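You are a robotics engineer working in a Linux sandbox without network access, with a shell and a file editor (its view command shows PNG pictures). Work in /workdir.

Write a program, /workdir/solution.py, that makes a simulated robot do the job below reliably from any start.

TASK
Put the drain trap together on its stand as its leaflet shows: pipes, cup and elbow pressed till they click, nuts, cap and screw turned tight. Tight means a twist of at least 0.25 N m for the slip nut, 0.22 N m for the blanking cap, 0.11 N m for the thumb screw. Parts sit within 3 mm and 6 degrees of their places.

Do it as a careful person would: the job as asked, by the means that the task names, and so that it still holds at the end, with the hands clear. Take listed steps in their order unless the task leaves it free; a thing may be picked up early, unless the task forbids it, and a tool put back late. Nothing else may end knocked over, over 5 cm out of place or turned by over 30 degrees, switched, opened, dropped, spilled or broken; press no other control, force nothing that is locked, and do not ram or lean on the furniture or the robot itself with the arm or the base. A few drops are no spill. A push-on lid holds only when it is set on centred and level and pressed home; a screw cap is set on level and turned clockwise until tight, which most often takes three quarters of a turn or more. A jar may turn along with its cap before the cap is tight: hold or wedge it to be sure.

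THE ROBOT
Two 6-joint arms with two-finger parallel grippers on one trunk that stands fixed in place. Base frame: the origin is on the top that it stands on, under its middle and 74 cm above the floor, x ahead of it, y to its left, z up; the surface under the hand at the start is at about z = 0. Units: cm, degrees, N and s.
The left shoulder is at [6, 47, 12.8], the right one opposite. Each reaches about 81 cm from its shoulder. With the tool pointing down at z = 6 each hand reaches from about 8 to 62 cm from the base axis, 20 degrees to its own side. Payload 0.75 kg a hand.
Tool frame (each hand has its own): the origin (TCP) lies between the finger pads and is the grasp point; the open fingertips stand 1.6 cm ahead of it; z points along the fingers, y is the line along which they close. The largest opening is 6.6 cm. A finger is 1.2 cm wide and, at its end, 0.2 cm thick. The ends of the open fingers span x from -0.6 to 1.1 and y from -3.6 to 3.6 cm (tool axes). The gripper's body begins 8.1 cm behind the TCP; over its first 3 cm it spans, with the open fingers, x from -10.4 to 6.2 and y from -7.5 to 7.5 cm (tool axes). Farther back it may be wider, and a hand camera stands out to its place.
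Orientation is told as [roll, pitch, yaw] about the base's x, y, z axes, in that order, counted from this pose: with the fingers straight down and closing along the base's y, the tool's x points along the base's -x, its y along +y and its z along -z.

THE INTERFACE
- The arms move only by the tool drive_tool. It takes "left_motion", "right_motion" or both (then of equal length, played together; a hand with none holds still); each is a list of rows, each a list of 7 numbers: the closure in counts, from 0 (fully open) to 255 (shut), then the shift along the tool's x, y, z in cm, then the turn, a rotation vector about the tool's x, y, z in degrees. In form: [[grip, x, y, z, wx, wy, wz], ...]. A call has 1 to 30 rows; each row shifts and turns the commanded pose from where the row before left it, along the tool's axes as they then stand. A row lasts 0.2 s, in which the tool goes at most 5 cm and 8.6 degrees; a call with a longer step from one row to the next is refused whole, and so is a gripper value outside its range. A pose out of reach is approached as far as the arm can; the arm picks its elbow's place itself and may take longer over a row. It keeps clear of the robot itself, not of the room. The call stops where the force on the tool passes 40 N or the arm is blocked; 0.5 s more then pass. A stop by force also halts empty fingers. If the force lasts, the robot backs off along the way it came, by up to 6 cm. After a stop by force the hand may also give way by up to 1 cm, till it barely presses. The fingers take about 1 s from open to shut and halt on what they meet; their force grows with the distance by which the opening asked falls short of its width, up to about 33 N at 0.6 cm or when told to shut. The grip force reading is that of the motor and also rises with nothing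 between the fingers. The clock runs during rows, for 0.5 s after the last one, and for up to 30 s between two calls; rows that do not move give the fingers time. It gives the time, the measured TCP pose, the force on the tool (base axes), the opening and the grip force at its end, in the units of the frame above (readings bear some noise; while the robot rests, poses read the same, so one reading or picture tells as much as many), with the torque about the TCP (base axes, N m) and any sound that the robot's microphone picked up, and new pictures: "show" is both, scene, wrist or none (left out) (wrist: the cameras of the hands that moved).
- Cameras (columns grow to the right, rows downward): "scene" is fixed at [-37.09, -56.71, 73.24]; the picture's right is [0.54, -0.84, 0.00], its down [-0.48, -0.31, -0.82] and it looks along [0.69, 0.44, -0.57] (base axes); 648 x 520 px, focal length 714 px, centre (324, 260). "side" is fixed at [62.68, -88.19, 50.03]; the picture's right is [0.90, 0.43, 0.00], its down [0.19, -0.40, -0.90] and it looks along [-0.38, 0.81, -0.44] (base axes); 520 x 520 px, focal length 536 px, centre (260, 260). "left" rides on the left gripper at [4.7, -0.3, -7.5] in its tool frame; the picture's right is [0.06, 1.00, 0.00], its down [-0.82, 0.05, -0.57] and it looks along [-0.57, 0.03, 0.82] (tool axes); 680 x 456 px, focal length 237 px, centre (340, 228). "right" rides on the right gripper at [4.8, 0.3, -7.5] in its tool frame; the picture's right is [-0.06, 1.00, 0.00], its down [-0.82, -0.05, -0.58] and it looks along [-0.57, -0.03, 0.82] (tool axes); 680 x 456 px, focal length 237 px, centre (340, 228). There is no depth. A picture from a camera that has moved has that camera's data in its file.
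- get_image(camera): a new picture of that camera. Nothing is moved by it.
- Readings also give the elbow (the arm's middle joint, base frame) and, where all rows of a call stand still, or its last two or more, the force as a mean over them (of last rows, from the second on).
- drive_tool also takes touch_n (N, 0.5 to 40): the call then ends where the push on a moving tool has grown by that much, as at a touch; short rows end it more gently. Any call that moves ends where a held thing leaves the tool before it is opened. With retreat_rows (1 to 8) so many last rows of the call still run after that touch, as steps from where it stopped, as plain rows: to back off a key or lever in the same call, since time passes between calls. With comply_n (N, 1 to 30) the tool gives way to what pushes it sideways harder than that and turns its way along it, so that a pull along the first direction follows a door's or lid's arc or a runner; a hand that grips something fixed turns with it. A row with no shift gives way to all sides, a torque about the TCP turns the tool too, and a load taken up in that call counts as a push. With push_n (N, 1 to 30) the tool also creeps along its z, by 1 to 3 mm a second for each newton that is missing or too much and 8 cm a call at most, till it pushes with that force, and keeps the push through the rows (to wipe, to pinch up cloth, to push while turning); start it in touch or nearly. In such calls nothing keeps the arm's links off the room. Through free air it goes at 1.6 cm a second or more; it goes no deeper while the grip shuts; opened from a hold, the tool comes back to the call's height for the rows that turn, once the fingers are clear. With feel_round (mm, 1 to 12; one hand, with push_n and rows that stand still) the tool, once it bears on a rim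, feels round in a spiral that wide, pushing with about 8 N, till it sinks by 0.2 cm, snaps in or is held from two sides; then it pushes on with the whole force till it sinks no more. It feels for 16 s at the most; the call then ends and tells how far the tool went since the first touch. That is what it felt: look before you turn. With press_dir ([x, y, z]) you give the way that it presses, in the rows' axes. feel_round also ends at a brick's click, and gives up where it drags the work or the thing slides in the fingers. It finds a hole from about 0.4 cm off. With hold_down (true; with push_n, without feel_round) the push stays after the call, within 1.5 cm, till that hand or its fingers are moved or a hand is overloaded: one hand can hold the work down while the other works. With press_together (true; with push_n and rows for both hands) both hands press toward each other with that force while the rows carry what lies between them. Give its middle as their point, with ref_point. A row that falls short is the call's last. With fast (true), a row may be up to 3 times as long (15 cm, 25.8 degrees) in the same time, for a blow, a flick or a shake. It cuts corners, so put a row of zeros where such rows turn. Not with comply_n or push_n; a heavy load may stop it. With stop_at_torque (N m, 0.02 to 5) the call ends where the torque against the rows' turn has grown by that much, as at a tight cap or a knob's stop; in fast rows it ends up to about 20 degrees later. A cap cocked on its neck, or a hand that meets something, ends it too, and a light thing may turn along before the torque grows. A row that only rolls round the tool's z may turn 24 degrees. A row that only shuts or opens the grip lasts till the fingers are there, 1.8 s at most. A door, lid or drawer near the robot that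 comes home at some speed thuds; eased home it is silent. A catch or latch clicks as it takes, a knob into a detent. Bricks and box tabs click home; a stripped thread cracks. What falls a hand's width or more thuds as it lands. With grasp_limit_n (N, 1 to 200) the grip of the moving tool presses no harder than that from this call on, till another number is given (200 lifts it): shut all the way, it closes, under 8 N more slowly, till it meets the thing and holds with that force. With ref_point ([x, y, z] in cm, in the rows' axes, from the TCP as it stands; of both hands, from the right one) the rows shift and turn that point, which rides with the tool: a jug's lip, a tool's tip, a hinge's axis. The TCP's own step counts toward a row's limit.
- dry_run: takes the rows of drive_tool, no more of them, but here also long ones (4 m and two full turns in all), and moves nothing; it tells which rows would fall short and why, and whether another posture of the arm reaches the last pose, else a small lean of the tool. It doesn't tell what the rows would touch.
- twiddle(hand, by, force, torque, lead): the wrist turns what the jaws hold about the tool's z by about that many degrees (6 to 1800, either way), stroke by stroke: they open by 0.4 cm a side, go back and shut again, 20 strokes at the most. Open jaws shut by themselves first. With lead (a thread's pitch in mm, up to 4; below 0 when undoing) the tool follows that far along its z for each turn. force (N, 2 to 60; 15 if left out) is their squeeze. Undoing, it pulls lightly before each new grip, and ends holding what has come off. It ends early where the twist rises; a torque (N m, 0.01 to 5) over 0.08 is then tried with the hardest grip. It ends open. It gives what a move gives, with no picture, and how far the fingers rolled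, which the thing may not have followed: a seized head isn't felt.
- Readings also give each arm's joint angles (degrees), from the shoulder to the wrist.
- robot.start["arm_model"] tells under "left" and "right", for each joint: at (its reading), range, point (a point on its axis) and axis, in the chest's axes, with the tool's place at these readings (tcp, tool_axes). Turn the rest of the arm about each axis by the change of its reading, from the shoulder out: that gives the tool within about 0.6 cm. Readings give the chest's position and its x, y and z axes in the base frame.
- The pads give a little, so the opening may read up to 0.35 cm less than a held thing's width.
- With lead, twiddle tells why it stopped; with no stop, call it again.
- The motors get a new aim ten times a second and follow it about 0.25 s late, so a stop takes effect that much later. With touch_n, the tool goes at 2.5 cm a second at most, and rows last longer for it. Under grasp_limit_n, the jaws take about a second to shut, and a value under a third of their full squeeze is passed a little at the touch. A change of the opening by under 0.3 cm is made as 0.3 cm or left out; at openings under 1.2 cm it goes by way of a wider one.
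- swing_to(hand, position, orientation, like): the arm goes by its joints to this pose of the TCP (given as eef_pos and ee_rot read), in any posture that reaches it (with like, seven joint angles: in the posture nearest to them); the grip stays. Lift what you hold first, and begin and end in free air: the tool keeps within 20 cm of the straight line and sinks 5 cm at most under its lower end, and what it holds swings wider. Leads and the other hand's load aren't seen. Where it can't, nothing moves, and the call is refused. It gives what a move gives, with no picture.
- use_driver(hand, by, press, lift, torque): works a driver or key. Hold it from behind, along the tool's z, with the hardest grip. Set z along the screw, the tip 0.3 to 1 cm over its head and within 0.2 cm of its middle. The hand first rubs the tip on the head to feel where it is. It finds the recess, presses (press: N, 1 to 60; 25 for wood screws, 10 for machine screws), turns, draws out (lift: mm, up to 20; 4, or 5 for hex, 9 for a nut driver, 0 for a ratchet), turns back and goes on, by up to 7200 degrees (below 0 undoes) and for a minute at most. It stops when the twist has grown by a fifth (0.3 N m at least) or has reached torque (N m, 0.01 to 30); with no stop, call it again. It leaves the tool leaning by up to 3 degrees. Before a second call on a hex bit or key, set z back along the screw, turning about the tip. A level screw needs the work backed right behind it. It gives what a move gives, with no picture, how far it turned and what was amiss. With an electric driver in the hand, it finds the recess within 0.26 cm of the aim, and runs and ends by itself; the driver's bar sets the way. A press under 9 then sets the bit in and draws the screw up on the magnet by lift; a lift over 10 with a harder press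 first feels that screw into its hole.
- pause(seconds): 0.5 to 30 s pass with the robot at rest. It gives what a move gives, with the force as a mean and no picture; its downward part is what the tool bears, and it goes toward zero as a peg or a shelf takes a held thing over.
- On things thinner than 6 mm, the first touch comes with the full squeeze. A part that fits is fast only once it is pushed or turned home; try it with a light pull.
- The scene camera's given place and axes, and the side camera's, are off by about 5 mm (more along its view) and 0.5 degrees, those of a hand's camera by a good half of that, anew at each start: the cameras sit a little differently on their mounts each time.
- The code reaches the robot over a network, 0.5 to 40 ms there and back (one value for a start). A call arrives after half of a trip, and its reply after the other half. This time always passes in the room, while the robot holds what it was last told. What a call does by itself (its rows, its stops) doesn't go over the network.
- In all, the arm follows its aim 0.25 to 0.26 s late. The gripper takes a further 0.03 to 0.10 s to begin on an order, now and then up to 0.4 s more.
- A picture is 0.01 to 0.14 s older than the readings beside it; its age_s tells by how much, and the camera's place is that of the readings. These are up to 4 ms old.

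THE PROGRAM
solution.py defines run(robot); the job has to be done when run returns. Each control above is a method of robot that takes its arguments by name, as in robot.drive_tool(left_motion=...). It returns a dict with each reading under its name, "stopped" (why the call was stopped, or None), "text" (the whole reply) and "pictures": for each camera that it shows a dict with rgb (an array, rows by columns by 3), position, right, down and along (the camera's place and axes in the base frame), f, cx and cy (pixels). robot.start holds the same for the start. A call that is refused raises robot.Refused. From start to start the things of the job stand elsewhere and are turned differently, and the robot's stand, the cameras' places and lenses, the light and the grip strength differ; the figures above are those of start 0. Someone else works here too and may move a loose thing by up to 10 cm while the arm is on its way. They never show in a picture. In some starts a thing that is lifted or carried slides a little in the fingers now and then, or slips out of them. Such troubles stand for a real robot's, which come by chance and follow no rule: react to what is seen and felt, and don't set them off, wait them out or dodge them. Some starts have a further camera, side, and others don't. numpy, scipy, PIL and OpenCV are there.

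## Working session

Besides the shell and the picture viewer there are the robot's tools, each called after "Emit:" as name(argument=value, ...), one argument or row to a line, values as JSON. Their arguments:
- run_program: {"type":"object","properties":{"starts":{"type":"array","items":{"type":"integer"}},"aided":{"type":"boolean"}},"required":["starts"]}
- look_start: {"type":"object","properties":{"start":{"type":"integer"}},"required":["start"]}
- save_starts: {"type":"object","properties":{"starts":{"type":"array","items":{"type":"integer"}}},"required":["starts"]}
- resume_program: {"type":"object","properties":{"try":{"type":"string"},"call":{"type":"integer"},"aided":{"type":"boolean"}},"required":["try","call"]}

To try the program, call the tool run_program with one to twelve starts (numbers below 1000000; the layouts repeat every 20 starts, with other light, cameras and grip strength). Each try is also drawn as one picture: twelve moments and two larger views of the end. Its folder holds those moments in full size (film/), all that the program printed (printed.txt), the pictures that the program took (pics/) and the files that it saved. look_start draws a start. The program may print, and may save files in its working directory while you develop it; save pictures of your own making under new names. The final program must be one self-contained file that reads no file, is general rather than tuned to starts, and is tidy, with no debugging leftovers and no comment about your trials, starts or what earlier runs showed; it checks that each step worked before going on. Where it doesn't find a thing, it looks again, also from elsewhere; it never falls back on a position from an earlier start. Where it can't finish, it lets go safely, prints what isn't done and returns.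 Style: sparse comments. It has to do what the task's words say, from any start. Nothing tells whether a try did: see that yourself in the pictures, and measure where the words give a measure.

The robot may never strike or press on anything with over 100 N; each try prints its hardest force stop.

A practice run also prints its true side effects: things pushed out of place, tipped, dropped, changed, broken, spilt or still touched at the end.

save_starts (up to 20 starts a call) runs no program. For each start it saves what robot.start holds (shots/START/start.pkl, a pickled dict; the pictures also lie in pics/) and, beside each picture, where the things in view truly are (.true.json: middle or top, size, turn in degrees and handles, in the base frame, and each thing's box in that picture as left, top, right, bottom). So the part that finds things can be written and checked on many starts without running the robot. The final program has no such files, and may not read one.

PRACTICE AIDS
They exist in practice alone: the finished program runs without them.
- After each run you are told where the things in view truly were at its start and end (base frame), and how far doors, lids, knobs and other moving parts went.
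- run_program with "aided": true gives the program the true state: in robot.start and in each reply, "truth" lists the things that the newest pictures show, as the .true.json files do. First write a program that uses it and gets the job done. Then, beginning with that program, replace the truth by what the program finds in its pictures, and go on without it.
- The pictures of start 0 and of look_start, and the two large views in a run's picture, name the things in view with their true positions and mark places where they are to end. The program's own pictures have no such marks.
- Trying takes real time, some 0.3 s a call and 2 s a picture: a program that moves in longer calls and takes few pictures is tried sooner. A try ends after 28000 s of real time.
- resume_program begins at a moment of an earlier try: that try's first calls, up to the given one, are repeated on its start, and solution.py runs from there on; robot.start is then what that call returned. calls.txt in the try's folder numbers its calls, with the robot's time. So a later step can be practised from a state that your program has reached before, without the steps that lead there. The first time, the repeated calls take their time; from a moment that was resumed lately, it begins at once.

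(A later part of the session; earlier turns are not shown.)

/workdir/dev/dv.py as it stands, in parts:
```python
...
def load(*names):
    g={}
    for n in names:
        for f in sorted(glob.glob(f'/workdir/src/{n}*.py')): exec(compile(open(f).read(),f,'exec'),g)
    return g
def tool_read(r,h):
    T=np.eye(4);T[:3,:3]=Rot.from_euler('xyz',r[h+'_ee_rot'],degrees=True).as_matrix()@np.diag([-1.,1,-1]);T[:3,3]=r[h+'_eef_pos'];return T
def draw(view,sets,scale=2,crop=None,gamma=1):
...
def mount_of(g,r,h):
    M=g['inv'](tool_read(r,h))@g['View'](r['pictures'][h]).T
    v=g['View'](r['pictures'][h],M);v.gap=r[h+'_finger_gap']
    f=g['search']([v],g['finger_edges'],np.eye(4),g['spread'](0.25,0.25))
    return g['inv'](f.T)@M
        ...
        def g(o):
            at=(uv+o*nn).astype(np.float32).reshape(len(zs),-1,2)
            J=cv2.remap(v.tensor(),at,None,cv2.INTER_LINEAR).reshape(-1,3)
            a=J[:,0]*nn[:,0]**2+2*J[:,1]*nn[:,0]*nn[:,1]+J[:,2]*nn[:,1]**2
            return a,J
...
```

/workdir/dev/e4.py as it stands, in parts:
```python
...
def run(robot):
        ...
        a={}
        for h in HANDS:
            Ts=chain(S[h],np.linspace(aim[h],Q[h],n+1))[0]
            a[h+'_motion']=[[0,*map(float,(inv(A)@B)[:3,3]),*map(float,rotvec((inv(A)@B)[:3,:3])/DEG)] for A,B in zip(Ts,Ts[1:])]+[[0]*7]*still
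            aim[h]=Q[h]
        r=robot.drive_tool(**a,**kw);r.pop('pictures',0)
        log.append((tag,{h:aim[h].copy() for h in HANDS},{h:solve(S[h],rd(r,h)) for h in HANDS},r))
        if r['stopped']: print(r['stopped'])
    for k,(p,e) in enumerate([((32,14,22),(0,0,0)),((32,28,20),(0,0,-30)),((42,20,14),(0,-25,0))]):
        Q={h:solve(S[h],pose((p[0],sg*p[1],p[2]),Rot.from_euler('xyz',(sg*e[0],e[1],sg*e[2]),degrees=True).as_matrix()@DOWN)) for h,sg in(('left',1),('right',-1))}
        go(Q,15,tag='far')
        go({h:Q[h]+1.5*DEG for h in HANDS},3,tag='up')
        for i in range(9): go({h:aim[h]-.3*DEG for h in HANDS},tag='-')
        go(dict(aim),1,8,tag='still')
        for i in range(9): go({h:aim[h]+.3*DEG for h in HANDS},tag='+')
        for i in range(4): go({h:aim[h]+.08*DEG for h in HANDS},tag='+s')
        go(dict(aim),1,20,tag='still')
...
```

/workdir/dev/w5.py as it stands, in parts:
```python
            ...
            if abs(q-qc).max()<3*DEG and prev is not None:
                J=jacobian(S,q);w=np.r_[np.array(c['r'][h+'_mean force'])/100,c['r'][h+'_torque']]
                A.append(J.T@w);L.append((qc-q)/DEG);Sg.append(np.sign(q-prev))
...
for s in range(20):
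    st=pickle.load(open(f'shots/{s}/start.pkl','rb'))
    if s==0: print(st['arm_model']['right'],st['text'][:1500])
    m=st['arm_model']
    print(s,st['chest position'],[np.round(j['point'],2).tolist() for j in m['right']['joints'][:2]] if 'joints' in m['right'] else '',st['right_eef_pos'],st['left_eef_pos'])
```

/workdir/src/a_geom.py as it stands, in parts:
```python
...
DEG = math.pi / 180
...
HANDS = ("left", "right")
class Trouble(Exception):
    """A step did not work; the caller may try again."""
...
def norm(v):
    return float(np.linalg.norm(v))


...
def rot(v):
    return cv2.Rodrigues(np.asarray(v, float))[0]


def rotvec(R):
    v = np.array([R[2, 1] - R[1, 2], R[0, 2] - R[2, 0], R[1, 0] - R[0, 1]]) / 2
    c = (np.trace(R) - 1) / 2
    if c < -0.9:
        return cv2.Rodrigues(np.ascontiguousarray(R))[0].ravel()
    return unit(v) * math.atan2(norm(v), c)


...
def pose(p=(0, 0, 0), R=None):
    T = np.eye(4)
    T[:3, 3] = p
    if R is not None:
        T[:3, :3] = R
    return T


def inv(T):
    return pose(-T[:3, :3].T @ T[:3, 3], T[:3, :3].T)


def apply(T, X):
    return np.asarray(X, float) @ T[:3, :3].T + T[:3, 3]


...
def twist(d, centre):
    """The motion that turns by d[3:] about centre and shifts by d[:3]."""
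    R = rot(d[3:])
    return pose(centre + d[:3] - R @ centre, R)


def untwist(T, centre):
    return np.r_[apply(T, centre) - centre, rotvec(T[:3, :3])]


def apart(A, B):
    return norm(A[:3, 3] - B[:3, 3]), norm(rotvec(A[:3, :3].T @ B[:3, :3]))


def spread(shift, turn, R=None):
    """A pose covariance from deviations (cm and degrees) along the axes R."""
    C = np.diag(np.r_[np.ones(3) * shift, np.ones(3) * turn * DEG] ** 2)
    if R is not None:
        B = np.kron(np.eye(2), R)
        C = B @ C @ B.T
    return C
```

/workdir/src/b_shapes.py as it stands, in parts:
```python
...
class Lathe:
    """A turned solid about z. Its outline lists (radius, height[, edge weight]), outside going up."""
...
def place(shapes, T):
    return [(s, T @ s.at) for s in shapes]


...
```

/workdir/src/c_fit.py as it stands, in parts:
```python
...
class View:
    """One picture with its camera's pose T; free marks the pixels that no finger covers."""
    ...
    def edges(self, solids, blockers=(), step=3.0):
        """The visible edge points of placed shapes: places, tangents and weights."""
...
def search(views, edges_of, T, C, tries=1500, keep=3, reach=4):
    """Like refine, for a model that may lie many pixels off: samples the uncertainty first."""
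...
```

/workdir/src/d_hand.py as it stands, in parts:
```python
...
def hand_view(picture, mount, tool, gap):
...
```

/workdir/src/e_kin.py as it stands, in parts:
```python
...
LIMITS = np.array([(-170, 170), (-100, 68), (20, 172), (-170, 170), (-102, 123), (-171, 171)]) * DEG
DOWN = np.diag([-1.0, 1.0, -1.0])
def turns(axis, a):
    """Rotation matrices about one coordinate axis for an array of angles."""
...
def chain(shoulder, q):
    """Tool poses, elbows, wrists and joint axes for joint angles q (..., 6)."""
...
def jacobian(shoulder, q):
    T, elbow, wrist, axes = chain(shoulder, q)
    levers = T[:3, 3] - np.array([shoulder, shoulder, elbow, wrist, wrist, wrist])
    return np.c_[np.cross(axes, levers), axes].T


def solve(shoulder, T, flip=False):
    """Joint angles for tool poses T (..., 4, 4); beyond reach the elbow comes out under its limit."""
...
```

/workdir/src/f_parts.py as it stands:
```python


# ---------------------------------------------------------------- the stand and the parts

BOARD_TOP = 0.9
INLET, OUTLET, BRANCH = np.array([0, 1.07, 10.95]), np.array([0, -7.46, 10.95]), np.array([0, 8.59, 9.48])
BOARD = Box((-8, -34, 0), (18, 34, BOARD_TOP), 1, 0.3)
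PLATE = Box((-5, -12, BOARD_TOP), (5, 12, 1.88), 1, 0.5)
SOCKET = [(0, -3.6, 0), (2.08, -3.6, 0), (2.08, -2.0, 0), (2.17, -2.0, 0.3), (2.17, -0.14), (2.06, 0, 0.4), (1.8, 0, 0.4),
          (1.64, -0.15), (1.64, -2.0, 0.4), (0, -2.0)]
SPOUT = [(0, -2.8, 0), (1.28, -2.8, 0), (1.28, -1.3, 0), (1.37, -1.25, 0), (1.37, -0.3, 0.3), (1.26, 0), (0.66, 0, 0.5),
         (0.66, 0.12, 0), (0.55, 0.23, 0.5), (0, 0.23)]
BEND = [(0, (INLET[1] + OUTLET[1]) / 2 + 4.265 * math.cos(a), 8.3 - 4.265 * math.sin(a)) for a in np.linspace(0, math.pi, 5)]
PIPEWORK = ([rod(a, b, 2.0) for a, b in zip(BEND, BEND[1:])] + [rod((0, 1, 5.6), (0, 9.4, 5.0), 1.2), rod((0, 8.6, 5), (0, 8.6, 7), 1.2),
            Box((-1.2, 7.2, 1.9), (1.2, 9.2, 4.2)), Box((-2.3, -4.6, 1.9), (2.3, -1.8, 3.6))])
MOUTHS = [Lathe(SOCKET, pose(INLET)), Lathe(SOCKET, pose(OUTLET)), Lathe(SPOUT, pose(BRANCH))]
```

Emit:
run_program(
  starts=[3,7],
  aided=true,
)

```text
start 3: the program crashed; ended at 27 s after 27 calls; force stops 0; side effects: none; picture: runs/005_start3/film.png
truly, at the start (base frame, cm): pipe seal middle [28.8, 22.5, 2.1], turned -90.0 degrees; pipe seal middle [28.8, -33.5, 2.1], turned -90.0 degrees; branch washer middle [28.8, -25.5, 2.0], turned -90.0 degrees; waste gasket middle [28.8, 14.5, 2.0], turned -90.0 degrees; waste flange middle [52.2, -1.9, 1.2], turned 18.0 degrees; strainer dome middle [49.1, 5.2, 2.8], turned -95.0 degrees; long pipe middle [53.4, 11.2, 1.6], turned 16.0 degrees; short pipe middle [43.6, -9.3, 2.4], turned 176.0 degrees; slip nut middle [51.1, 23.1, 1.7], turned 142.0 degrees; slip nut middle [35.7, -35.3, 1.9], turned -51.0 degrees; outlet elbow middle [46.3, -37.4, 2.6], turned 86.0 degrees; blanking cap middle [34.7, -26.2, 1.9], turned 29.0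 degrees; waste cup middle [35.1, 34.8, 2.1], turned 153.0 degrees; thumb screw middle [54.0, -13.0, 0.9], turned 103.0 degrees; trap stand middle [32.3, -5.5, 5.9], turned -90.0 degrees; trap parts board middle [37.3, -5.5, 1.1], turned -90.0 degrees
truly, at the end (base frame, cm): pipe seal middle [28.8, 22.5, 2.1], turned -90.0 degrees; pipe seal middle [28.8, -33.5, 2.1], turned -90.0 degrees; branch washer middle [28.8, -25.5, 2.0], turned -90.0 degrees; waste gasket middle [28.8, 14.5, 2.0], turned -90.0 degrees; waste flange middle [52.2, -1.9, 1.2], turned 18.0 degrees; strainer dome middle [49.1, 5.2, 2.8], turned -95.0 degrees; long pipe middle [55.1, 11.7, 1.6], turned 15.0 degrees; short pipe middle [43.6, -9.3, 2.4], turned 176.0 degrees; slip nut middle [51.1, 23.1, 1.7], turned 142.0 degrees; slip nut middle [35.7, -35.3, 1.9], turned -51.0 degrees; outlet elbow middle [46.3, -37.4, 2.6], turned 86.0 degrees; blanking cap middle [34.7, -26.2, 1.9], turned 29.0 degrees; waste cup middle [35.1, 34.8, 2.1], turned 153.0 degrees; thumb screw middle [54.0, -13.0, 0.9], turned 103.0 degrees; trap stand middle [32.3, -5.5, 5.9], turned -90.0 degrees; trap parts board middle [37.3, -5.5, 1.1], turned -90.0 degrees
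Traceback (most recent call last):
  File "solution.py", line 182, in run
    go({h:Q[h]-1.5*DEG for h in HANDS},1,tag='down')
    ~~^^^^^^^^^^^^^^^^^^^^^^^^^^^^^^^^^^^^^^^^^^^^^^
  File "solution.py", line 170, in go
    r=robot.drive_tool(**a,**kw);r.pop('pictures',0)
Refused: row 1 steps farther than a row can; nothing moved

start 7: the program crashed; ended at 27 s after 27 calls; force stops 0; side effects: none; picture: runs/005_start7/film.png
truly, at the start (base frame, cm): pipe seal middle [28.8, 22.5, 2.1], turned -90.0 degrees; pipe seal middle [28.8, -33.5, 2.1], turned -90.0 degrees; branch washer middle [28.8, -25.5, 2.0], turned -90.0 degrees; waste gasket middle [28.8, 14.5, 2.0], turned -90.0 degrees; waste flange middle [43.3, -4.4, 1.7], turned -171.0 degrees; strainer dome middle [44.8, -18.3, 2.8], turned 19.0 degrees; long pipe middle [53.3, 6.4, 2.4], turned -180.0 degrees; short pipe middle [43.8, 4.1, 2.4], turned 128.0 degrees; slip nut middle [33.2, 31.7, 1.0], turned -68.0 degrees; slip nut middle [42.3, -34.3, 1.9], turned 93.0 degrees; outlet elbow middle [53.8, -34.3, 1.7], turned -81.0 degrees; blanking cap middle [53.2, -25.6, 1.0], turned -178.0 degrees; waste cup middle [48.1, 19.3, 3.0], turned -54.0 degrees; thumb screw middle [53.0, -10.6, 0.9], turned 35.0 degrees; trap stand middle [32.3, -5.5, 5.9], turned -90.0 degrees; trap parts board middle [37.3, -5.5, 1.1], turned -90.0 degrees
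truly, at the end (base frame, cm): pipe seal middle [28.8, 22.5, 2.1], turned -90.0 degrees; pipe seal middle [28.8, -33.5, 2.1], turned -90.0 degrees; branch washer middle [28.8, -25.5, 2.0], turned -90.0 degrees; waste gasket middle [28.8, 14.5, 2.0], turned -90.0 degrees; waste flange middle [43.3, -4.4, 1.7], turned -171.0 degrees; strainer dome middle [44.8, -18.3, 2.8], turned 19.0 degrees; long pipe middle [53.3, 6.4, 2.4], turned -180.0 degrees; short pipe middle [43.8, 4.1, 2.4], turned 128.0 degrees; slip nut middle [33.2, 31.7, 1.0], turned -68.0 degrees; slip nut middle [42.3, -34.3, 1.9], turned 93.0 degrees; outlet elbow middle [53.8, -34.3, 1.7], turned -81.0 degrees; blanking cap middle [53.2, -25.6, 1.0], turned -178.0 degrees; waste cup middle [48.1, 19.3, 3.0], turned -54.0 degrees; thumb screw middle [53.0, -10.6, 0.9], turned 35.0 degrees; trap stand middle [32.3, -5.5, 5.9], turned -90.0 degrees; trap parts board middle [37.3, -5.5, 1.1], turned -90.0 degrees
Traceback (most recent call last):
  File "solution.py", line 182, in run
    go({h:Q[h]-1.5*DEG for h in HANDS},1,tag='down')
    ~~^^^^^^^^^^^^^^^^^^^^^^^^^^^^^^^^^^^^^^^^^^^^^^
  File "solution.py", line 170, in go
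    r=robot.drive_tool(**a,**kw);r.pop('pictures',0)
Refused: row 1 steps farther than a row can; nothing moved
```

```bash
cd /workdir; sed -i "s/for h in HANDS},1,tag='down')/for h in HANDS},2,tag='down')/" dev/e4.py; cat src/a_geom.py src/e_kin.py dev/e4.py > solution.py
```

```text
(no output)
```

Emit:
run_program(
  starts=[3,7],
  aided=true,
)

```text
start 3: the program crashed; ended at 97 s after 89 calls; force stops 0; side effects: none; picture: runs/006_start3/film.png
truly, at the start (base frame, cm): pipe seal middle [28.8, 22.5, 2.1], turned -90.0 degrees; pipe seal middle [28.8, -33.5, 2.1], turned -90.0 degrees; branch washer middle [28.8, -25.5, 2.0], turned -90.0 degrees; waste gasket middle [28.8, 14.5, 2.0], turned -90.0 degrees; waste flange middle [52.2, -1.9, 1.2], turned 18.0 degrees; strainer dome middle [49.1, 5.2, 2.8], turned -95.0 degrees; long pipe middle [53.4, 11.2, 1.6], turned 16.0 degrees; short pipe middle [43.6, -9.3, 2.4], turned 176.0 degrees; slip nut middle [51.1, 23.1, 1.7], turned 142.0 degrees; slip nut middle [35.7, -35.3, 1.9], turned -51.0 degrees; outlet elbow middle [46.3, -37.4, 2.6], turned 86.0 degrees; blanking cap middle [34.7, -26.2, 1.9], turned 29.0 degrees; waste cup middle [35.1, 34.8, 2.1], turned 153.0 degrees; thumb screw middle [54.0, -13.0, 0.9], turned 103.0 degrees; trap stand middle [32.3, -5.5, 5.9], turned -90.0 degrees; trap parts board middle [37.3, -5.5, 1.1], turned -90.0 degrees
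truly, at the end (base frame, cm): pipe seal middle [28.8, 22.5, 2.1], turned -90.0 degrees; pipe seal middle [28.8, -33.5, 2.1], turned -90.0 degrees; branch washer middle [28.8, -25.5, 2.0], turned -90.0 degrees; waste gasket middle [28.8, 14.5, 2.0], turned -90.0 degrees; waste flange middle [52.2, -1.9, 1.2], turned 18.0 degrees; strainer dome middle [49.1, 5.2, 2.8], turned -95.0 degrees; long pipe middle [55.1, 11.7, 1.6], turned 15.0 degrees; short pipe middle [43.6, -9.3, 2.4], turned 176.0 degrees; slip nut middle [51.1, 23.1, 1.7], turned 142.0 degrees; slip nut middle [35.7, -35.3, 1.9], turned -51.0 degrees; outlet elbow middle [46.3, -37.4, 2.6], turned 86.0 degrees; blanking cap middle [34.7, -26.2, 1.9], turned 29.0 degrees; waste cup middle [35.1, 34.8, 2.1], turned 153.0 degrees; thumb screw middle [54.0, -13.0, 0.9], turned 103.0 degrees; trap stand middle [32.3, -5.5, 5.9], turned -90.0 degrees; trap parts board middle [37.3, -5.5, 1.1], turned -90.0 degrees
Traceback (most recent call last):
  File "solution.py", line 189, in run
    r=robot.drive_tool(**a);r.pop('pictures',0);log.append(('dither',dict(aim),{h:solve(S[h],rd(r,h)) for h in HANDS},r))
Refused: row 1 steps farther than a row can; nothing moved

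start 7: the program crashed; ended at 97 s after 89 calls; force stops 0; side effects: none; picture: runs/006_start7/film.png
truly, at the start (base frame, cm): pipe seal middle [28.8, 22.5, 2.1], turned -90.0 degrees; pipe seal middle [28.8, -33.5, 2.1], turned -90.0 degrees; branch washer middle [28.8, -25.5, 2.0], turned -90.0 degrees; waste gasket middle [28.8, 14.5, 2.0], turned -90.0 degrees; waste flange middle [43.3, -4.4, 1.7], turned -171.0 degrees; strainer dome middle [44.8, -18.3, 2.8], turned 19.0 degrees; long pipe middle [53.3, 6.4, 2.4], turned -180.0 degrees; short pipe middle [43.8, 4.1, 2.4], turned 128.0 degrees; slip nut middle [33.2, 31.7, 1.0], turned -68.0 degrees; slip nut middle [42.3, -34.3, 1.9], turned 93.0 degrees; outlet elbow middle [53.8, -34.3, 1.7], turned -81.0 degrees; blanking cap middle [53.2, -25.6, 1.0], turned -178.0 degrees; waste cup middle [48.1, 19.3, 3.0], turned -54.0 degrees; thumb screw middle [53.0, -10.6, 0.9], turned 35.0 degrees; trap stand middle [32.3, -5.5, 5.9], turned -90.0 degrees; trap parts board middle [37.3, -5.5, 1.1], turned -90.0 degrees
truly, at the end (base frame, cm): pipe seal middle [28.8, 22.5, 2.1], turned -90.0 degrees; pipe seal middle [28.8, -33.5, 2.1], turned -90.0 degrees; branch washer middle [28.8, -25.5, 2.0], turned -90.0 degrees; waste gasket middle [28.8, 14.5, 2.0], turned -90.0 degrees; waste flange middle [43.3, -4.4, 1.7], turned -171.0 degrees; strainer dome middle [44.8, -18.3, 2.8], turned 19.0 degrees; long pipe middle [53.3, 6.4, 2.4], turned -180.0 degrees; short pipe middle [43.8, 4.1, 2.4], turned 128.0 degrees; slip nut middle [33.2, 31.7, 1.0], turned -68.0 degrees; slip nut middle [42.3, -34.3, 1.9], turned 93.0 degrees; outlet elbow middle [53.8, -34.3, 1.7], turned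 -81.0 degrees; blanking cap middle [53.2, -25.6, 1.0], turned -178.0 degrees; waste cup middle [48.1, 19.3, 3.0], turned -54.0 degrees; thumb screw middle [53.0, -10.6, 0.9], turned 35.0 degrees; trap stand middle [32.3, -5.5, 5.9], turned -90.0 degrees; trap parts board middle [37.3, -5.5, 1.1], turned -90.0 degrees
Traceback (most recent call last):
  File "solution.py", line 189, in run
    r=robot.drive_tool(**a);r.pop('pictures',0);log.append(('dither',dict(aim),{h:solve(S[h],rd(r,h)) for h in HANDS},r))
Refused: row 1 steps farther than a row can; nothing moved
```

```bash
cd /workdir; cat > dev/w6.py <<'E'
from dv import *
np.set_printoptions(precision=2,floatmode='fixed',sign=' ')
for s,n in((3,70),(7,34)):
    L=pickle.load(open(f'runs/006_start{s}/log.pkl','rb'))
    for tag,a,q,r in L[:n]:
        if tag in('+s',): continue
        print('%-6s'%tag,*[np.degrees(a[h]-q[h]) for h in('left','right')],r['right_wrist_force'])
E
python3 dev/w6.py
```

```text
Traceback (most recent call last):
  File "/workdir/dev/w6.py", line 4, in <module>
    L=pickle.load(open(f'runs/006_start{s}/log.pkl','rb'))
                  ~~~~^^^^^^^^^^^^^^^^^^^^^^^^^^^^^^^^^^^
FileNotFoundError: [Errno 2] No such file or directory: 'runs/006_start3/log.pkl'
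```

```bash
cd /workdir; sed -i "s/for k,(p,e) in enumerate(\[((32,14,22),(0,0,0)),((32,28,20),(0,0,-30)),((42,20,14),(0,-25,0))\])/for k,(p,e) in enumerate([((32,14,22),(0,0,0)),((32,28,20),(0,0,-30))])/" dev/e4.py; cat src/a_geom.py src/e_kin.py dev/e4.py > solution.py; tail -5 runs/006_start3/calls.txt
```

```text
84 89.1 s drive_tool
85 89.8 s drive_tool
86 94.5 s drive_tool
87 95.5 s drive_tool
88 96.8 s drive_tool
```

Emit:
run_program(
  starts=[3,7],
  aided=true,
)

```text
start 3: the program ran to its end; ended at 67 s after 60 calls; force stops 0; side effects: none; picture: runs/007_start3/film.png
truly, at the start (base frame, cm): pipe seal middle [28.8, 22.5, 2.1], turned -90.0 degrees; pipe seal middle [28.8, -33.5, 2.1], turned -90.0 degrees; branch washer middle [28.8, -25.5, 2.0], turned -90.0 degrees; waste gasket middle [28.8, 14.5, 2.0], turned -90.0 degrees; waste flange middle [52.2, -1.9, 1.2], turned 18.0 degrees; strainer dome middle [49.1, 5.2, 2.8], turned -95.0 degrees; long pipe middle [53.4, 11.2, 1.6], turned 16.0 degrees; short pipe middle [43.6, -9.3, 2.4], turned 176.0 degrees; slip nut middle [51.1, 23.1, 1.7], turned 142.0 degrees; slip nut middle [35.7, -35.3, 1.9], turned -51.0 degrees; outlet elbow middle [46.3, -37.4, 2.6], turned 86.0 degrees; blanking cap middle [34.7, -26.2, 1.9], turned 29.0 degrees; waste cup middle [35.1, 34.8, 2.1], turned 153.0 degrees; thumb screw middle [54.0, -13.0, 0.9], turned 103.0 degrees; trap stand middle [32.3, -5.5, 5.9], turned -90.0 degrees; trap parts board middle [37.3, -5.5, 1.1], turned -90.0 degrees
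truly, at the end (base frame, cm): pipe seal middle [28.8, 22.5, 2.1], turned -90.0 degrees; pipe seal middle [28.8, -33.5, 2.1], turned -90.0 degrees; branch washer middle [28.8, -25.5, 2.0], turned -90.0 degrees; waste gasket middle [28.8, 14.5, 2.0], turned -90.0 degrees; waste flange middle [52.2, -1.9, 1.2], turned 18.0 degrees; strainer dome middle [49.1, 5.2, 2.8], turned -95.0 degrees; long pipe middle [55.1, 11.7, 1.6], turned 15.0 degrees; short pipe middle [43.6, -9.3, 2.4], turned 176.0 degrees; slip nut middle [51.1, 23.1, 1.7], turned 142.0 degrees; slip nut middle [35.7, -35.3, 1.9], turned -51.0 degrees; outlet elbow middle [46.3, -37.4, 2.6], turned 86.0 degrees; blanking cap middle [34.7, -26.2, 1.9], turned 29.0 degrees; waste cup middle [35.1, 34.8, 2.1], turned 153.0 degrees; thumb screw middle [54.0, -13.0, 0.9], turned 103.0 degrees; trap stand middle [32.3, -5.5, 5.9], turned -90.0 degrees; trap parts board middle [37.3, -5.5, 1.1], turned -90.0 degrees

start 7: the program ran to its end; ended at 67 s after 60 calls; force stops 0; side effects: none; picture: runs/007_start7/film.png
truly, at the start (base frame, cm): pipe seal middle [28.8, 22.5, 2.1], turned -90.0 degrees; pipe seal middle [28.8, -33.5, 2.1], turned -90.0 degrees; branch washer middle [28.8, -25.5, 2.0], turned -90.0 degrees; waste gasket middle [28.8, 14.5, 2.0], turned -90.0 degrees; waste flange middle [43.3, -4.4, 1.7], turned -171.0 degrees; strainer dome middle [44.8, -18.3, 2.8], turned 19.0 degrees; long pipe middle [53.3, 6.4, 2.4], turned -180.0 degrees; short pipe middle [43.8, 4.1, 2.4], turned 128.0 degrees; slip nut middle [33.2, 31.7, 1.0], turned -68.0 degrees; slip nut middle [42.3, -34.3, 1.9], turned 93.0 degrees; outlet elbow middle [53.8, -34.3, 1.7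], turned -81.0 degrees; blanking cap middle [53.2, -25.6, 1.0], turned -178.0 degrees; waste cup middle [48.1, 19.3, 3.0], turned -54.0 degrees; thumb screw middle [53.0, -10.6, 0.9], turned 35.0 degrees; trap stand middle [32.3, -5.5, 5.9], turned -90.0 degrees; trap parts board middle [37.3, -5.5, 1.1], turned -90.0 degrees
truly, at the end (base frame, cm): pipe seal middle [28.8, 22.5, 2.1], turned -90.0 degrees; pipe seal middle [28.8, -33.5, 2.1], turned -90.0 degrees; branch washer middle [28.8, -25.5, 2.0], turned -90.0 degrees; waste gasket middle [28.8, 14.5, 2.0], turned -90.0 degrees; waste flange middle [43.3, -4.4, 1.7], turned -171.0 degrees; strainer dome middle [44.8, -18.3, 2.8], turned 19.0 degrees; long pipe middle [53.3, 6.4, 2.4], turned -180.0 degrees; short pipe middle [43.8, 4.1, 2.4], turned 128.0 degrees; slip nut middle [33.2, 31.7, 1.0], turned -68.0 degrees; slip nut middle [42.3, -34.3, 1.9], turned 93.0 degrees; outlet elbow middle [53.8, -34.3, 1.7], turned -81.0 degrees; blanking cap middle [53.2, -25.6, 1.0], turned -178.0 degrees; waste cup middle [48.1, 19.3, 3.0], turned -54.0 degrees; thumb screw middle [53.0, -10.6, 0.9], turned 35.0 degrees; trap stand middle [32.3, -5.5, 5.9], turned -90.0 degrees; trap parts board middle [37.3, -5.5, 1.1], turned -90.0 degrees
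```

```bash
cd /workdir; sed -i 's/006_/007_/; s/(3,70),(7,34)/(3,60),(7,30)/' dev/w6.py; python3 dev/w6.py
```

```text
far    [-0.16  0.24  0.08 -0.05 -0.54 -0.36] [-0.19 -1.28  0.56  0.02 -0.28 -0.29] [6.2, 7.9, 3.4]
up     [ 0.10  0.69  0.45  0.02  0.17  0.03] [ 0.23  0.43  0.40  0.16  0.30  0.15] [2.1, 2.0, 1.1]
-      [-0.25  0.29  0.06 -0.24 -0.37 -0.23] [-0.10  0.13  0.02 -0.08 -0.00 -0.18] [-1.2, -1.7, -1.9]
-      [-0.10 -0.04 -0.15 -0.27 -0.28 -0.16] [-0.07 -0.18 -0.18 -0.13 -0.22 -0.25] [-0.8, -1.3, -1.6]
-      [-0.17 -0.38 -0.34 -0.18 -0.19 -0.21] [-0.06 -0.48 -0.44 -0.20 -0.02 -0.24] [0.3, 1.9, -1.2]
-      [-0.24 -0.66 -0.14 -0.11 -0.40 -0.27] [-0.10 -0.75 -0.60 -0.13  0.02 -0.29] [0.2, 1.8, -1.7]
-      [-0.07 -0.88 -0.21 -0.35 -0.17 -0.18] [ 0.06 -1.06 -0.55 -0.42 -0.12 -0.13] [-1.0, -1.0, -3.3]
-      [-0.11 -1.12 -0.31 -0.20 -0.31 -0.32] [-0.11 -1.12 -0.46 -0.07 -0.42 -0.30] [0.4, 0.4, -3.5]
-      [-0.03 -1.49 -0.40 -0.32 -0.37  0.27] [ 0.03 -1.20 -0.34 -0.18 -0.32 -0.26] [0.6, 0.7, -3.4]
-      [-0.02 -1.34 -0.58 -0.28 -0.13  0.19] [ 0.18 -1.05 -0.54 -0.38 -0.16  0.30] [0.2, -0.4, -3.9]
-      [-0.04 -1.60 -0.19 -0.46 -0.49  0.18] [ 0.12 -1.11 -0.34 -0.17 -0.26  0.27] [0.8, 1.8, -3.1]
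still  [-0.01 -1.26 -0.22 -0.40 -0.22  0.21] [ 0.13 -0.84 -0.27 -0.10  0.11  0.20] [2.8, 4.1, 1.0]
+      [ 0.04 -1.01  0.18  0.09 -0.23  0.27] [ 0.33 -0.46 -0.06  0.10  0.07  0.49] [-0.7, -1.0, -2.4]
+      [ 0.12 -0.66  0.41 -0.07 -0.19  0.44] [ 0.49 -0.20  0.27  0.01  0.06  0.63] [-0.2, 0.2, -1.1]
+      [ 0.06 -0.32  0.44  0.05  0.09  0.47] [ 0.42  0.09  0.57  0.06 -0.11  0.65] [0.8, 0.3, 0.4]
+      [-0.00 -0.08  0.40  0.03  0.04 -0.10] [ 0.41  0.39  0.13 -0.00  0.13  0.61] [3.4, 2.9, 3.4]
+      [ 0.02  0.28  0.58  0.00  0.15  0.01] [ 0.32  0.70 -0.32  0.02  0.55  0.51] [1.4, 0.3, 0.8]
+      [-0.11  0.36  0.51  0.21 -0.04 -0.03] [ 0.20  0.90  0.00  0.11  0.38  0.49] [0.4, 0.5, 2.4]
+      [-0.13  0.52  0.58  0.28  0.05  0.04] [ 0.23  1.00 -0.17  0.08  0.48  0.52] [-0.8, -1.7, 1.1]
+      [ 0.03  0.58  0.37  0.24  0.21  0.28] [ 0.15  1.00 -0.25  0.19  0.71  0.05] [-0.5, -1.7, 2.2]
+      [ 0.09  0.81  0.11  0.26  0.33  0.43] [ 0.27  0.92  0.06  0.06  0.45  0.17] [0.5, 0.2, 1.1]
still  [ 0.08  0.28  0.42  0.03 -0.01 -0.04] [ 0.06  0.60 -0.00  0.13  0.25  0.12] [-0.3, -0.8, 1.4]
down   [ 0.16 -1.34 -0.84 -0.13  0.02  0.19] [-0.21 -0.85 -0.81 -0.09 -0.13 -0.43] [-0.1, 0.2, -3.3]
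still  [ 0.22 -1.33 -0.62 -0.18  0.08  0.25] [-0.11 -0.67 -0.79 -0.12  0.17 -0.22] [1.9, 3.3, -1.2]
dither [-0.22 -0.01  0.04 -0.19 -0.26 -0.13] [ 0.12  0.03  0.22 -0.05 -0.04  0.12] [1.5, 2.9, 1.3]
dither [-0.05 -0.04  0.49 -0.11 -0.75  0.04] [ 0.51  0.22 -0.39 -0.17 -0.10  0.40] [-3.3, -5.0, -3.2]
far    [ 0.24 -0.85  0.17  0.21 -0.30  0.32] [ 0.30 -0.61  0.31 -0.52  0.15  0.36] [5.6, 4.3, 2.7]
up     [ 0.11  0.58  0.72  0.47 -0.00  0.39] [ 0.73  0.82  0.46 -0.17  0.20  1.08] [-0.2, -0.5, 2.0]
-      [-0.10  0.23  0.35  0.17 -0.28 -0.12] [ 0.39  0.57  0.07 -0.37 -0.07  0.73] [-0.3, -0.7, 1.3]
-      [-0.12  0.00  0.00  0.29 -0.57 -0.08] [ 0.36  0.21 -0.14 -0.63 -0.11  0.61] [-2.8, -1.1, -0.9]
-      [ 0.11 -0.30 -0.26 -0.03 -0.51  0.06] [ 0.72 -0.02 -0.50 -0.86 -0.04  0.96] [-3.2, -1.5, -2.3]
-      [-0.01 -0.55 -0.38 -0.08 -0.41 -0.17] [ 0.52 -0.32 -0.57 -0.80 -0.00  0.63] [-1.2, -0.3, -2.6]
-      [-0.14 -0.86 -0.45  0.09 -0.39  0.05] [ 0.44 -0.59 -0.57 -0.62  0.01  0.51] [0.2, 0.3, -3.1]
-      [-0.34 -1.08 -0.25  0.21 -0.52 -0.19] [ 0.33 -0.77 -0.54 -0.56 -0.17  0.36] [0.5, 0.4, -3.6]
-      [-0.36 -1.16 -0.09  0.21 -0.56 -0.25] [ 0.33 -0.72 -0.58 -0.46 -0.10  0.21] [-0.4, 1.0, -4.0]
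-      [-0.30 -0.95 -0.40 -0.01 -0.34 -0.31] [ 0.39 -0.68 -0.69 -0.49 -0.06  0.24] [-0.5, 0.3, -3.7]
-      [-0.38 -1.03 -0.39  0.11 -0.51 -0.45] [ 0.56 -0.50 -0.82 -0.80  0.09  0.31] [0.4, 1.1, -3.3]
still  [-0.37 -0.98 -0.27  0.09 -0.48 -0.53] [ 0.57 -0.49 -0.64 -0.79  0.10  0.32] [1.5, 1.3, -3.3]
+      [-0.14 -0.70  0.04  0.28 -0.09 -0.19] [ 0.71 -0.19 -0.30 -0.49  0.37  0.66] [0.0, 0.1, -3.5]
+      [ 0.07 -0.39  0.42  0.18  0.08  0.07] [ 0.60  0.13 -0.03 -0.30  0.39  0.56] [2.8, 2.0, 0.6]
+      [ 0.07  0.00  0.18  0.13  0.47  0.12] [ 0.62  0.47  0.19 -0.32  0.45  0.63] [3.5, 2.1, 2.0]
+      [-0.06  0.27  0.46  0.30  0.22  0.11] [ 0.61  0.74  0.10 -0.38  0.40  0.65] [1.8, 1.4, 1.3]
+      [-0.04  0.58  0.23  0.28  0.29  0.16] [ 0.69  1.05 -0.24 -0.26  0.55  0.85] [1.5, 0.7, 2.8]
+      [ 0.01  0.48  0.38  0.39  0.02  0.33] [ 0.67  1.12 -0.06 -0.04  0.40  0.94] [1.1, -0.2, 2.0]
+      [ 0.02  0.76  0.31  0.52  0.29 -0.14] [ 0.78  1.28 -0.36 -0.45  0.62  0.72] [1.9, 0.2, 3.0]
+      [ 0.24  0.89  0.23  0.29  0.29  0.22] [ 0.50  1.20 -0.24 -0.26  0.60  0.55] [0.6, 0.6, 3.2]
+      [ 0.14  0.84  0.28  0.45  0.28  0.13] [ 0.39  1.10  0.08 -0.19  0.41  0.55] [0.5, 0.4, 2.2]
still  [ 0.09  0.68  0.21  0.16  0.12  0.32] [ 0.26  0.69  0.18 -0.50  0.14  0.57] [-1.7, -0.8, 0.6]
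down   [-0.48 -1.09 -0.64  0.20 -0.15 -0.71] [ 0.40 -0.73 -0.43 -0.57 -0.30  0.49] [0.2, 0.2, -2.9]
still  [-0.46 -0.99 -0.61  0.26  0.03 -0.71] [ 0.45 -0.70 -0.18 -0.56 -0.38  0.53] [0.2, 1.2, -3.3]
dither [ 0.01  0.29  0.05  0.18 -0.12 -0.01] [ 0.45  0.29 -0.05 -0.24  0.38  0.57] [2.8, 1.1, 1.9]
dither [ 0.12  0.19 -0.03  0.19 -0.04  0.20] [ 0.41  0.36 -0.22 -0.47  0.20  0.56] [-1.3, -2.0, -1.0]
far    [-0.26  0.45  0.81 -0.05 -0.83 -0.06] [ 0.10 -1.18  0.29  0.10 -0.04  0.11] [7.4, 7.1, 4.5]
up     [ 0.21  0.68  0.45  0.10  0.25  0.24] [ 0.20  0.45  0.33  0.15  0.35  0.01] [1.5, 1.9, 1.8]
-      [-0.09  0.41 -0.10 -0.25 -0.05 -0.06] [-0.13  0.12  0.05 -0.11 -0.17 -0.30] [-0.8, -0.5, 0.4]
-      [-0.04  0.17 -0.12 -0.35 -0.33  0.09] [-0.15 -0.23 -0.09 -0.17 -0.54 -0.32] [-3.3, -3.7, -2.0]
-      [-0.11 -0.16 -0.35 -0.34 -0.14  0.15] [-0.17 -0.49 -0.09 -0.06 -0.39 -0.26] [-0.9, 1.4, -1.6]
-      [-0.01 -0.47 -0.22 -0.40 -0.40 -0.04] [-0.31 -0.79 -0.37  0.15 -0.20 -0.39] [-0.3, 0.8, -2.4]
-      [-0.17 -0.76 -0.45 -0.24 -0.38 -0.09] [-0.22 -1.09 -0.35  0.04  0.08 -0.31] [2.1, 4.9, -0.8]
-      [-0.12 -1.09 -0.32 -0.34 -0.35 -0.03] [-0.21 -1.28 -0.52 -0.06 -0.06 -0.20] [0.6, 2.3, -2.9]
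-      [-0.08 -1.36 -0.28 -0.34 -0.49  0.13] [-0.24 -1.13 -0.60 -0.02  0.01 -0.12] [1.5, 2.6, -2.3]
-      [-0.20 -1.28 -0.56 -0.20 -0.26  0.13] [-0.18 -1.36 -0.39 -0.11 -0.18 -0.05] [-0.1, 1.6, -3.3]
-      [-0.21 -1.56 -0.10 -0.19 -0.45 -0.18] [-0.16 -1.30 -0.53 -0.11 -0.10 -0.02] [1.4, 1.2, -2.6]
still  [-0.18 -1.45 -0.01 -0.09 -0.34 -0.25] [-0.14 -1.22 -0.38 -0.08 -0.05  0.01] [1.4, 2.7, -1.3]
+      [ 0.15 -1.06  0.25  0.05  0.02  0.08] [ 0.17 -0.91 -0.06  0.07  0.23  0.32] [4.4, 5.5, 1.8]
+      [ 0.21 -0.78  0.57  0.04  0.06  0.13] [ 0.10 -0.62  0.23  0.35  0.13  0.15] [3.1, 2.9, 0.5]
+      [ 0.22 -0.46  0.41  0.06  0.26  0.13] [ 0.25 -0.29  0.27  0.12  0.36  0.27] [4.4, 4.0, 2.6]
+      [ 0.20 -0.11  0.42 -0.05  0.11  0.09] [ 0.20  0.01  0.25  0.06  0.30  0.21] [3.8, 2.5, 3.0]
+      [ 0.08  0.21  0.37  0.16  0.31 -0.13] [ 0.20  0.34  0.19  0.10  0.47  0.10] [2.4, 1.3, 2.2]
+      [ 0.25  0.44  0.47 -0.04  0.25  0.02] [ 0.06  0.59  0.53  0.37 -0.01 -0.15] [-1.2, -1.5, 1.0]
+      [ 0.15  0.52  0.67  0.21  0.01  0.32] [ 0.29  0.83  0.07  0.19  0.26 -0.03] [-0.6, -2.6, 1.4]
+      [ 0.28  0.64  0.65 -0.05 -0.02  0.43] [ 0.36  0.92  0.24  0.05  0.31  0.24] [0.2, 0.0, 2.3]
+      [ 0.20  0.74  0.51  0.18  0.06  0.32] [ 0.20  0.81  0.44  0.22  0.29  0.10] [0.3, -0.2, 2.5]
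still  [ 0.19  0.52  0.40 -0.03 -0.03  0.27] [-0.09  0.68  0.19  0.40  0.09 -0.23] [0.2, -0.3, 2.6]
down   [-0.26 -1.36 -0.41 -0.16 -0.61 -0.21] [-0.15 -1.35 -0.39 -0.29 -0.46  0.01] [1.2, 0.6, -2.9]
still  [-0.21 -0.97 -0.43 -0.06 -0.18 -0.18] [-0.06 -1.27 -0.33 -0.27 -0.32  0.01] [0.8, 1.7, -1.9]
dither [ 0.10  0.31 -0.05 -0.11  0.09  0.09] [-0.03  0.13  0.00  0.16 -0.01 -0.02] [-2.8, -3.5, -4.0]
dither [ 0.12  0.25 -0.03 -0.10 -0.02  0.02] [ 0.04  0.16  0.00 -0.11  0.13  0.04] [1.1, 2.2, 1.2]
```

```bash
cd /workdir; cat > src/g_arm.py <<'E'


# ---------------------------------------------------------------- one arm

FRICTION = np.array([0.12, 0.92, 0.36, 0.2, 0.28, 0.2]) * DEG
SAG = np.array([0, -0.22, 0.03, 0, 0, 0]) * DEG
WANDER = np.r_[np.ones(3) * 0.05, np.ones(3) * 0.12 * DEG]
OPEN = 6.6


def read_pose(reply, hand):
    roll, pitch, yaw = np.array(reply[hand + "_ee_rot"]) * DEG
    return pose(reply[hand + "_eef_pos"], turns(2, yaw) @ turns(1, pitch) @ turns(0, roll) @ DOWN)


def counts(gap):
    return float(np.clip(255 * (1 - gap / OPEN), 0, 255))


class Arm:
    """Drives one arm in the stand's frame, and learns from its camera how its readings are off."""

    def __init__(self, robot, name):
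        self.robot, self.name, self.side = robot, name, 1 if name == "left" else -1
        start = robot.start
        self.shoulder = np.round(np.add(start["chest position"], start["arm_model"][name]["point"][1]), 1)
        self.take(start)
        self.aim, self.slack = self.q.copy(), SAG.copy()
        self.grip, self.held = counts(self.gap), None
        self.given_mount = inv(self.read) @ View(start["pictures"][name]).T
        self.mount, self.mount_spread = self.given_mount, spread(0.25, 0.25)
        # joint zeros, the shoulder's place, and a lasting and a passing error of the tool
        self.state = np.r_[np.zeros(6), self.shoulder, np.zeros(12)]
        self.doubt = np.diag(np.r_[np.array([1.2, 1, 1, 2.5, 2.5, 2.5]) * DEG, 1, 1, 0.3, 0.1, 0.1, 0.1, np.ones(3) * 0.3 * DEG, WANDER] ** 2)
        self.seen_at = self.read

    def take(self, reply):
        self.read = read_pose(reply, self.name)
        self.q = solve(self.shoulder, self.read)
        self.gap = reply[self.name + "_finger_gap"]
        self.force = np.array(reply.get(self.name + "_mean force", reply[self.name + "_wrist_force"]))

    @property
    def joints(self):
        return self.q + self.state[:6]

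    @property
    def tool(self):
        return self.forward(self.joints)

    def tip(self):
        d = self.state[9:15] + self.state[15:]
        return pose(d[:3], rot(d[3:]))

    def forward(self, joints):
        return chain(self.state[6:9], joints)[0] @ self.tip()

    def inverse(self, T):
        return solve(self.state[6:9], T @ inv(self.tip()))

    def room(self, joints):
        """How far the joints are from their limits; below zero they are out of reach."""
        q = joints - self.state[:6]
        return np.minimum(q - LIMITS[:, 0], LIMITS[:, 1] - q).min(-1)

    def learn_mount(self, picture):
        view = View(picture, self.mount)
        view.gap = self.gap
        fit = search([view], finger_edges, np.eye(4), self.mount_spread)
        if fit.score > 0.45:
            self.mount, self.mount_spread = inv(fit.T) @ self.mount, fit.C + spread(0.02, 0.03)

    def look(self, landmarks, blockers, picture=None):
        """A picture whose camera pose is fitted to the landmarks; view.sure is the quality of that fit."""
        picture = picture or self.robot.get_image(camera=self.name)["pictures"][self.name]
        self.read = View(picture).T @ inv(self.given_mount)
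        self.q = solve(self.shoulder, self.read)
        way, turn = apart(self.read, self.seen_at)
        self.seen_at, keep = self.read, math.exp(-way / 10 - turn / 0.5)
        fade = np.r_[np.ones(15), np.ones(6) * keep]
        fade_in = np.r_[np.ones(6) * 0.03 * DEG, np.zeros(9), WANDER] ** 2 * (1.1 - keep * keep)
        self.state, self.doubt = self.state * fade, self.doubt * np.outer(fade, fade) + np.diag(fade_in)
        tool = self.tool
        view, centre = hand_view(picture, self.mount, tool, self.gap), pose(tool[:3, 3])
        axes = np.kron(np.eye(2), tool[:3, :3])
        F = np.hstack([jacobian(self.state[6:9], self.joints), np.eye(6)[:, :3], axes, axes])
        C = F @ self.doubt @ F.T
        rough = np.trace(C[3:, 3:]) > (1.2 * DEG) ** 2

        def edges_of(_, T):
            return view.edges(place_all(landmarks, T @ inv(centre)), place_all(blockers, T @ inv(centre)) + near, 4.0)

        near = place(self.held.shapes, tool @ self.held.in_hand) if self.held else []
        fit = search([view], edges_of, centre, C + spread(0.05, 0.2), 8000 if rough else 600, 6 if rough else 2)
        view.sure = fit.score if fit.count > 40 else 0.0
        if view.sure > (0.42 if rough else 0.3):
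            before = np.linalg.inv(C + spread(0.05, 0.2))
            d = untwist(inv(fit.T @ inv(centre)), tool[:3, 3])
            gained = np.linalg.inv(fit.C) - before
            mix = self.doubt @ F.T @ np.linalg.inv(np.eye(6) + gained @ C)
            self.state = self.state + mix @ np.linalg.solve(fit.C, d)
            self.doubt = self.doubt - mix @ gained @ F @ self.doubt
            for _ in range(2):
                rest = untwist(twist(F @ mix @ np.linalg.solve(fit.C, d), tool[:3, 3]) @ tool @ inv(self.tool), tool[:3, 3])
                self.state = self.state + self.doubt @ F.T @ np.linalg.solve(F @ self.doubt @ F.T, rest)
            view.T = self.tool @ self.mount
        return view

    def send(self, rows, **options):
        reply = self.robot.drive_tool(**{self.name + "_motion": [[float(v) for v in row] for row in rows]}, **options)
        self.take(reply)
        if reply["stopped"] or "push_n" in options or "comply_n" in options:
            self.reset_aim()
        return reply

    def reset_aim(self):
        self.aim, self.slack = self.q.copy(), SAG.copy()

    def rows(self, aims):
        rows = []
        poses = chain(self.shoulder, np.vstack([self.aim, aims]))[0]
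        for A, B in zip(poses, poses[1:]):
            step = inv(A) @ B
            d = np.r_[step[:3, 3], rotvec(step[:3, :3]) / DEG]
            n = int(max(norm(d[:3]) / 4.9, norm(d[3:]) / 8.5)) + 1
            rows += [[self.grip, *(rot(-i / n * d[3:] * DEG) @ d[:3] / n), *(d[3:] / n)] for i in range(n)]
        self.aim = aims[-1]
        return rows

    def follow(self, path, rest=0, **options):
        """Drives through joint angles, a row each, leading every joint by its friction."""
        path = np.asarray(path) - self.state[:6]
        lead, aims, was = self.aim - self.q - self.slack, [], self.q
        for step, q in zip(np.diff(path, axis=0, prepend=[was]), path):
            lead = np.clip(lead + step * FRICTION / (0.06 * DEG), -FRICTION, FRICTION)
            aims.append(q + self.slack + lead)
        rows = self.rows(np.array(aims)) + [[self.grip] + [0] * 6] * rest
        for i in range(0, len(rows), 30):
            reply = self.send(rows[i:i + 30], **options)
            if reply["stopped"]:
                return reply
        lag = self.aim - self.q - self.slack
        moved = ((self.q - was) * lead > 0) & (np.abs(self.q - was) > 0.15 * DEG) & (np.abs(lead) > 0.9 * FRICTION)
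        self.slack = self.slack + np.clip(0.45 * (lag - np.where(moved, lead, np.clip(lag, -FRICTION, FRICTION))), -0.4 * DEG, 0.4 * DEG)
        return reply

    def line(self, T, step=1.5):
        """Joint angles along the straight way to T, eased in and out."""
        now = self.tool
        way, turn = apart(now, T)
        n = int(max(way / step, turn / (5 * DEG))) + 2
        d = untwist(T @ inv(now), now[:3, 3])
        return self.inverse(np.array([twist(d * s, now[:3, 3]) @ now for s in eased(n)]))

    def glide(self, T, step=1.5, **options):
        path = self.line(T, step)
        if self.room(path).min() < -4 * DEG:
            raise Trouble("out of reach")
        return self.follow(path, **options)

    def settle(self, T, within=0.1, point=(0, 0, 0), scale=(1, 1, 1), tries=4):
        """Glides till a point of the tool is near its place."""
        for _ in range(tries):
            off = norm((apply(T, point) - apply(self.tool, point)) * scale)
            if off < within and apart(T, self.tool)[1] < 1.2 * DEG:
                break
            self.glide(T, rest=1)
        return norm((apply(T, point) - apply(self.tool, point)) * scale)

    def fingers(self, gap, limit=200):
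        self.grip = counts(gap)
        return self.send([[self.grip] + [0] * 6] * 2, grasp_limit_n=limit)


def eased(n):
    s = np.arange(1, n + 1) / n
    return s - 0.7 * np.sin(2 * math.pi * s) / (2 * math.pi)


def place_all(solids, T):
    return [(shape, T @ at) for shape, at in solids]
E
cat >> src/f_parts.py <<'E'


def ring(inner, outer, thick):
    return [Lathe([(inner, 0, 0.3), (outer, 0, 0.5), (outer, thick), (inner, thick)])]
E
cat > dev/t1.py <<'E'
from dv import *
G=load('a','b','c','d','e','f','g');globals().update(G)
FIX=[BOARD,PLATE]+MOUTHS
RINGS=place(ring(1.66,2.04,.6),pose((-3.5,28,1.8)))+place(ring(1.66,2.04,.6),pose((-3.5,-28,1.8)))+place(ring(1.93,2.86,.4),pose((-3.5,20,1.8)))+place(ring(.73,1.27,.4),pose((-3.5,-20,1.8)))
W=place(FIX,np.eye(4))+RINGS
def find_stand(views):
    fits=[]
    for x in range(22,41,6):
        for y in range(-12,13,6):
            fits.append(search(views,lambda v,T:v.edges(place_all(W,T),(),6.),pose((x,y,0)),spread((2.5,2.5,.4),(.4,.4,2)),2500,1))
    return sorted(fits,key=lambda f:-f.score)
for s in range(20):
    st=pickle.load(open(f'shots/{s}/start.pkl','rb'));tr={t['name']:t for f in glob.glob(f'shots/{s}/pics/*.true.json') for t in (lambda j:j if isinstance(j,list) else j['things'])(json.load(open(f)))}
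    c=np.array(tr['trap stand']['centre'])*[1,1,0];t0=time.time()
    F=find_stand([View(st['pictures']['scene'])]);f=F[0];g=[x for x in F if apart(x.T,f.T)[0]>2][0]
    class R: start=st
    out=[]
    for h in HANDS:
        a=Arm(R,h);a.learn_mount(st['pictures'][h]);a.state[6:9]-=f.T[:3,3]*[1,1,0]
        v=a.look(W,place(PIPEWORK,np.eye(4)),st['pictures'][h]);out.append('%.2f %s'%(v.sure,(a.state[:6]/DEG).round(1)))
    print(s,(f.T[:3,3]-c).round(1),(rotvec(f.T[:3,:3])/DEG).round(1),'%.2f %.2f'%(f.score,g.score),*out,'%.1fs'%(time.time()-t0))
E
python3 dev/t1.py
```

```text
0 [-0.7 -0.6 -0.6] [-0.4  0.2  0.1] 0.66 0.30 0.58 [-0.5 -0.2 -0.1 -1.1 -1.5  0.3] 0.64 [ 0.4 -0.2  0.1 -1.2 -1.7  2.3] 0.6s
1 [ 0.2 -0.1 -0.3] [ 0.2 -0.3  0.5] 0.65 0.34 0.66 [ 0.3  0.2  0.   1.1  0.8 -1.2] 0.65 [ 0.1  0.1  0.  -0.4 -0.2 -0.3] 0.5s
2 [ 1.1  0.5 -0.3] [-0.1 -0.4 -0.1] 0.70 0.33 0.65 [ 0.9  0.1  0.  -0.3 -1.  -2. ] 0.65 [-0.7 -0.  -0.3  2.1 -0.7  0.2] 0.5s
3 [-0.2  0.6  0.8] [ 0.4 -0.3  0.5] 0.57 0.38 0.69 [-0.4 -0.1  0.1  1.7 -0.5  1.8] 0.71 [-0.1 -0.1 -0.1  2.6  0.3 -1.5] 0.6s
4 [-1.   0.6 -0.1] [0.4 0.1 0.5] 0.58 0.29 0.64 [-0.7 -0.2  0.2  3.8 -1.8 -2.7] 0.67 [ 0.5 -0.1 -0.   0.6  1.5 -0.2] 0.6s
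5 [-0.5 -2.4 -0.6] [-0.5  0.1  0.3] 0.55 0.29 0.65 [-1.2  0.1 -0.1  0.9 -1.6 -1.8] 0.65 [-0.1 -0.3  0.1 -0.4 -0.4 -1.9] 0.6sTraceback (most recent call last):
  File "/workdir/dev/t1.py", line 14, in <module>
    c=np.array(tr['trap stand']['centre'])*[1,1,0];t0=time.time()
               ~~^^^^^^^^^^^^^^
KeyError: 'trap stand'
```

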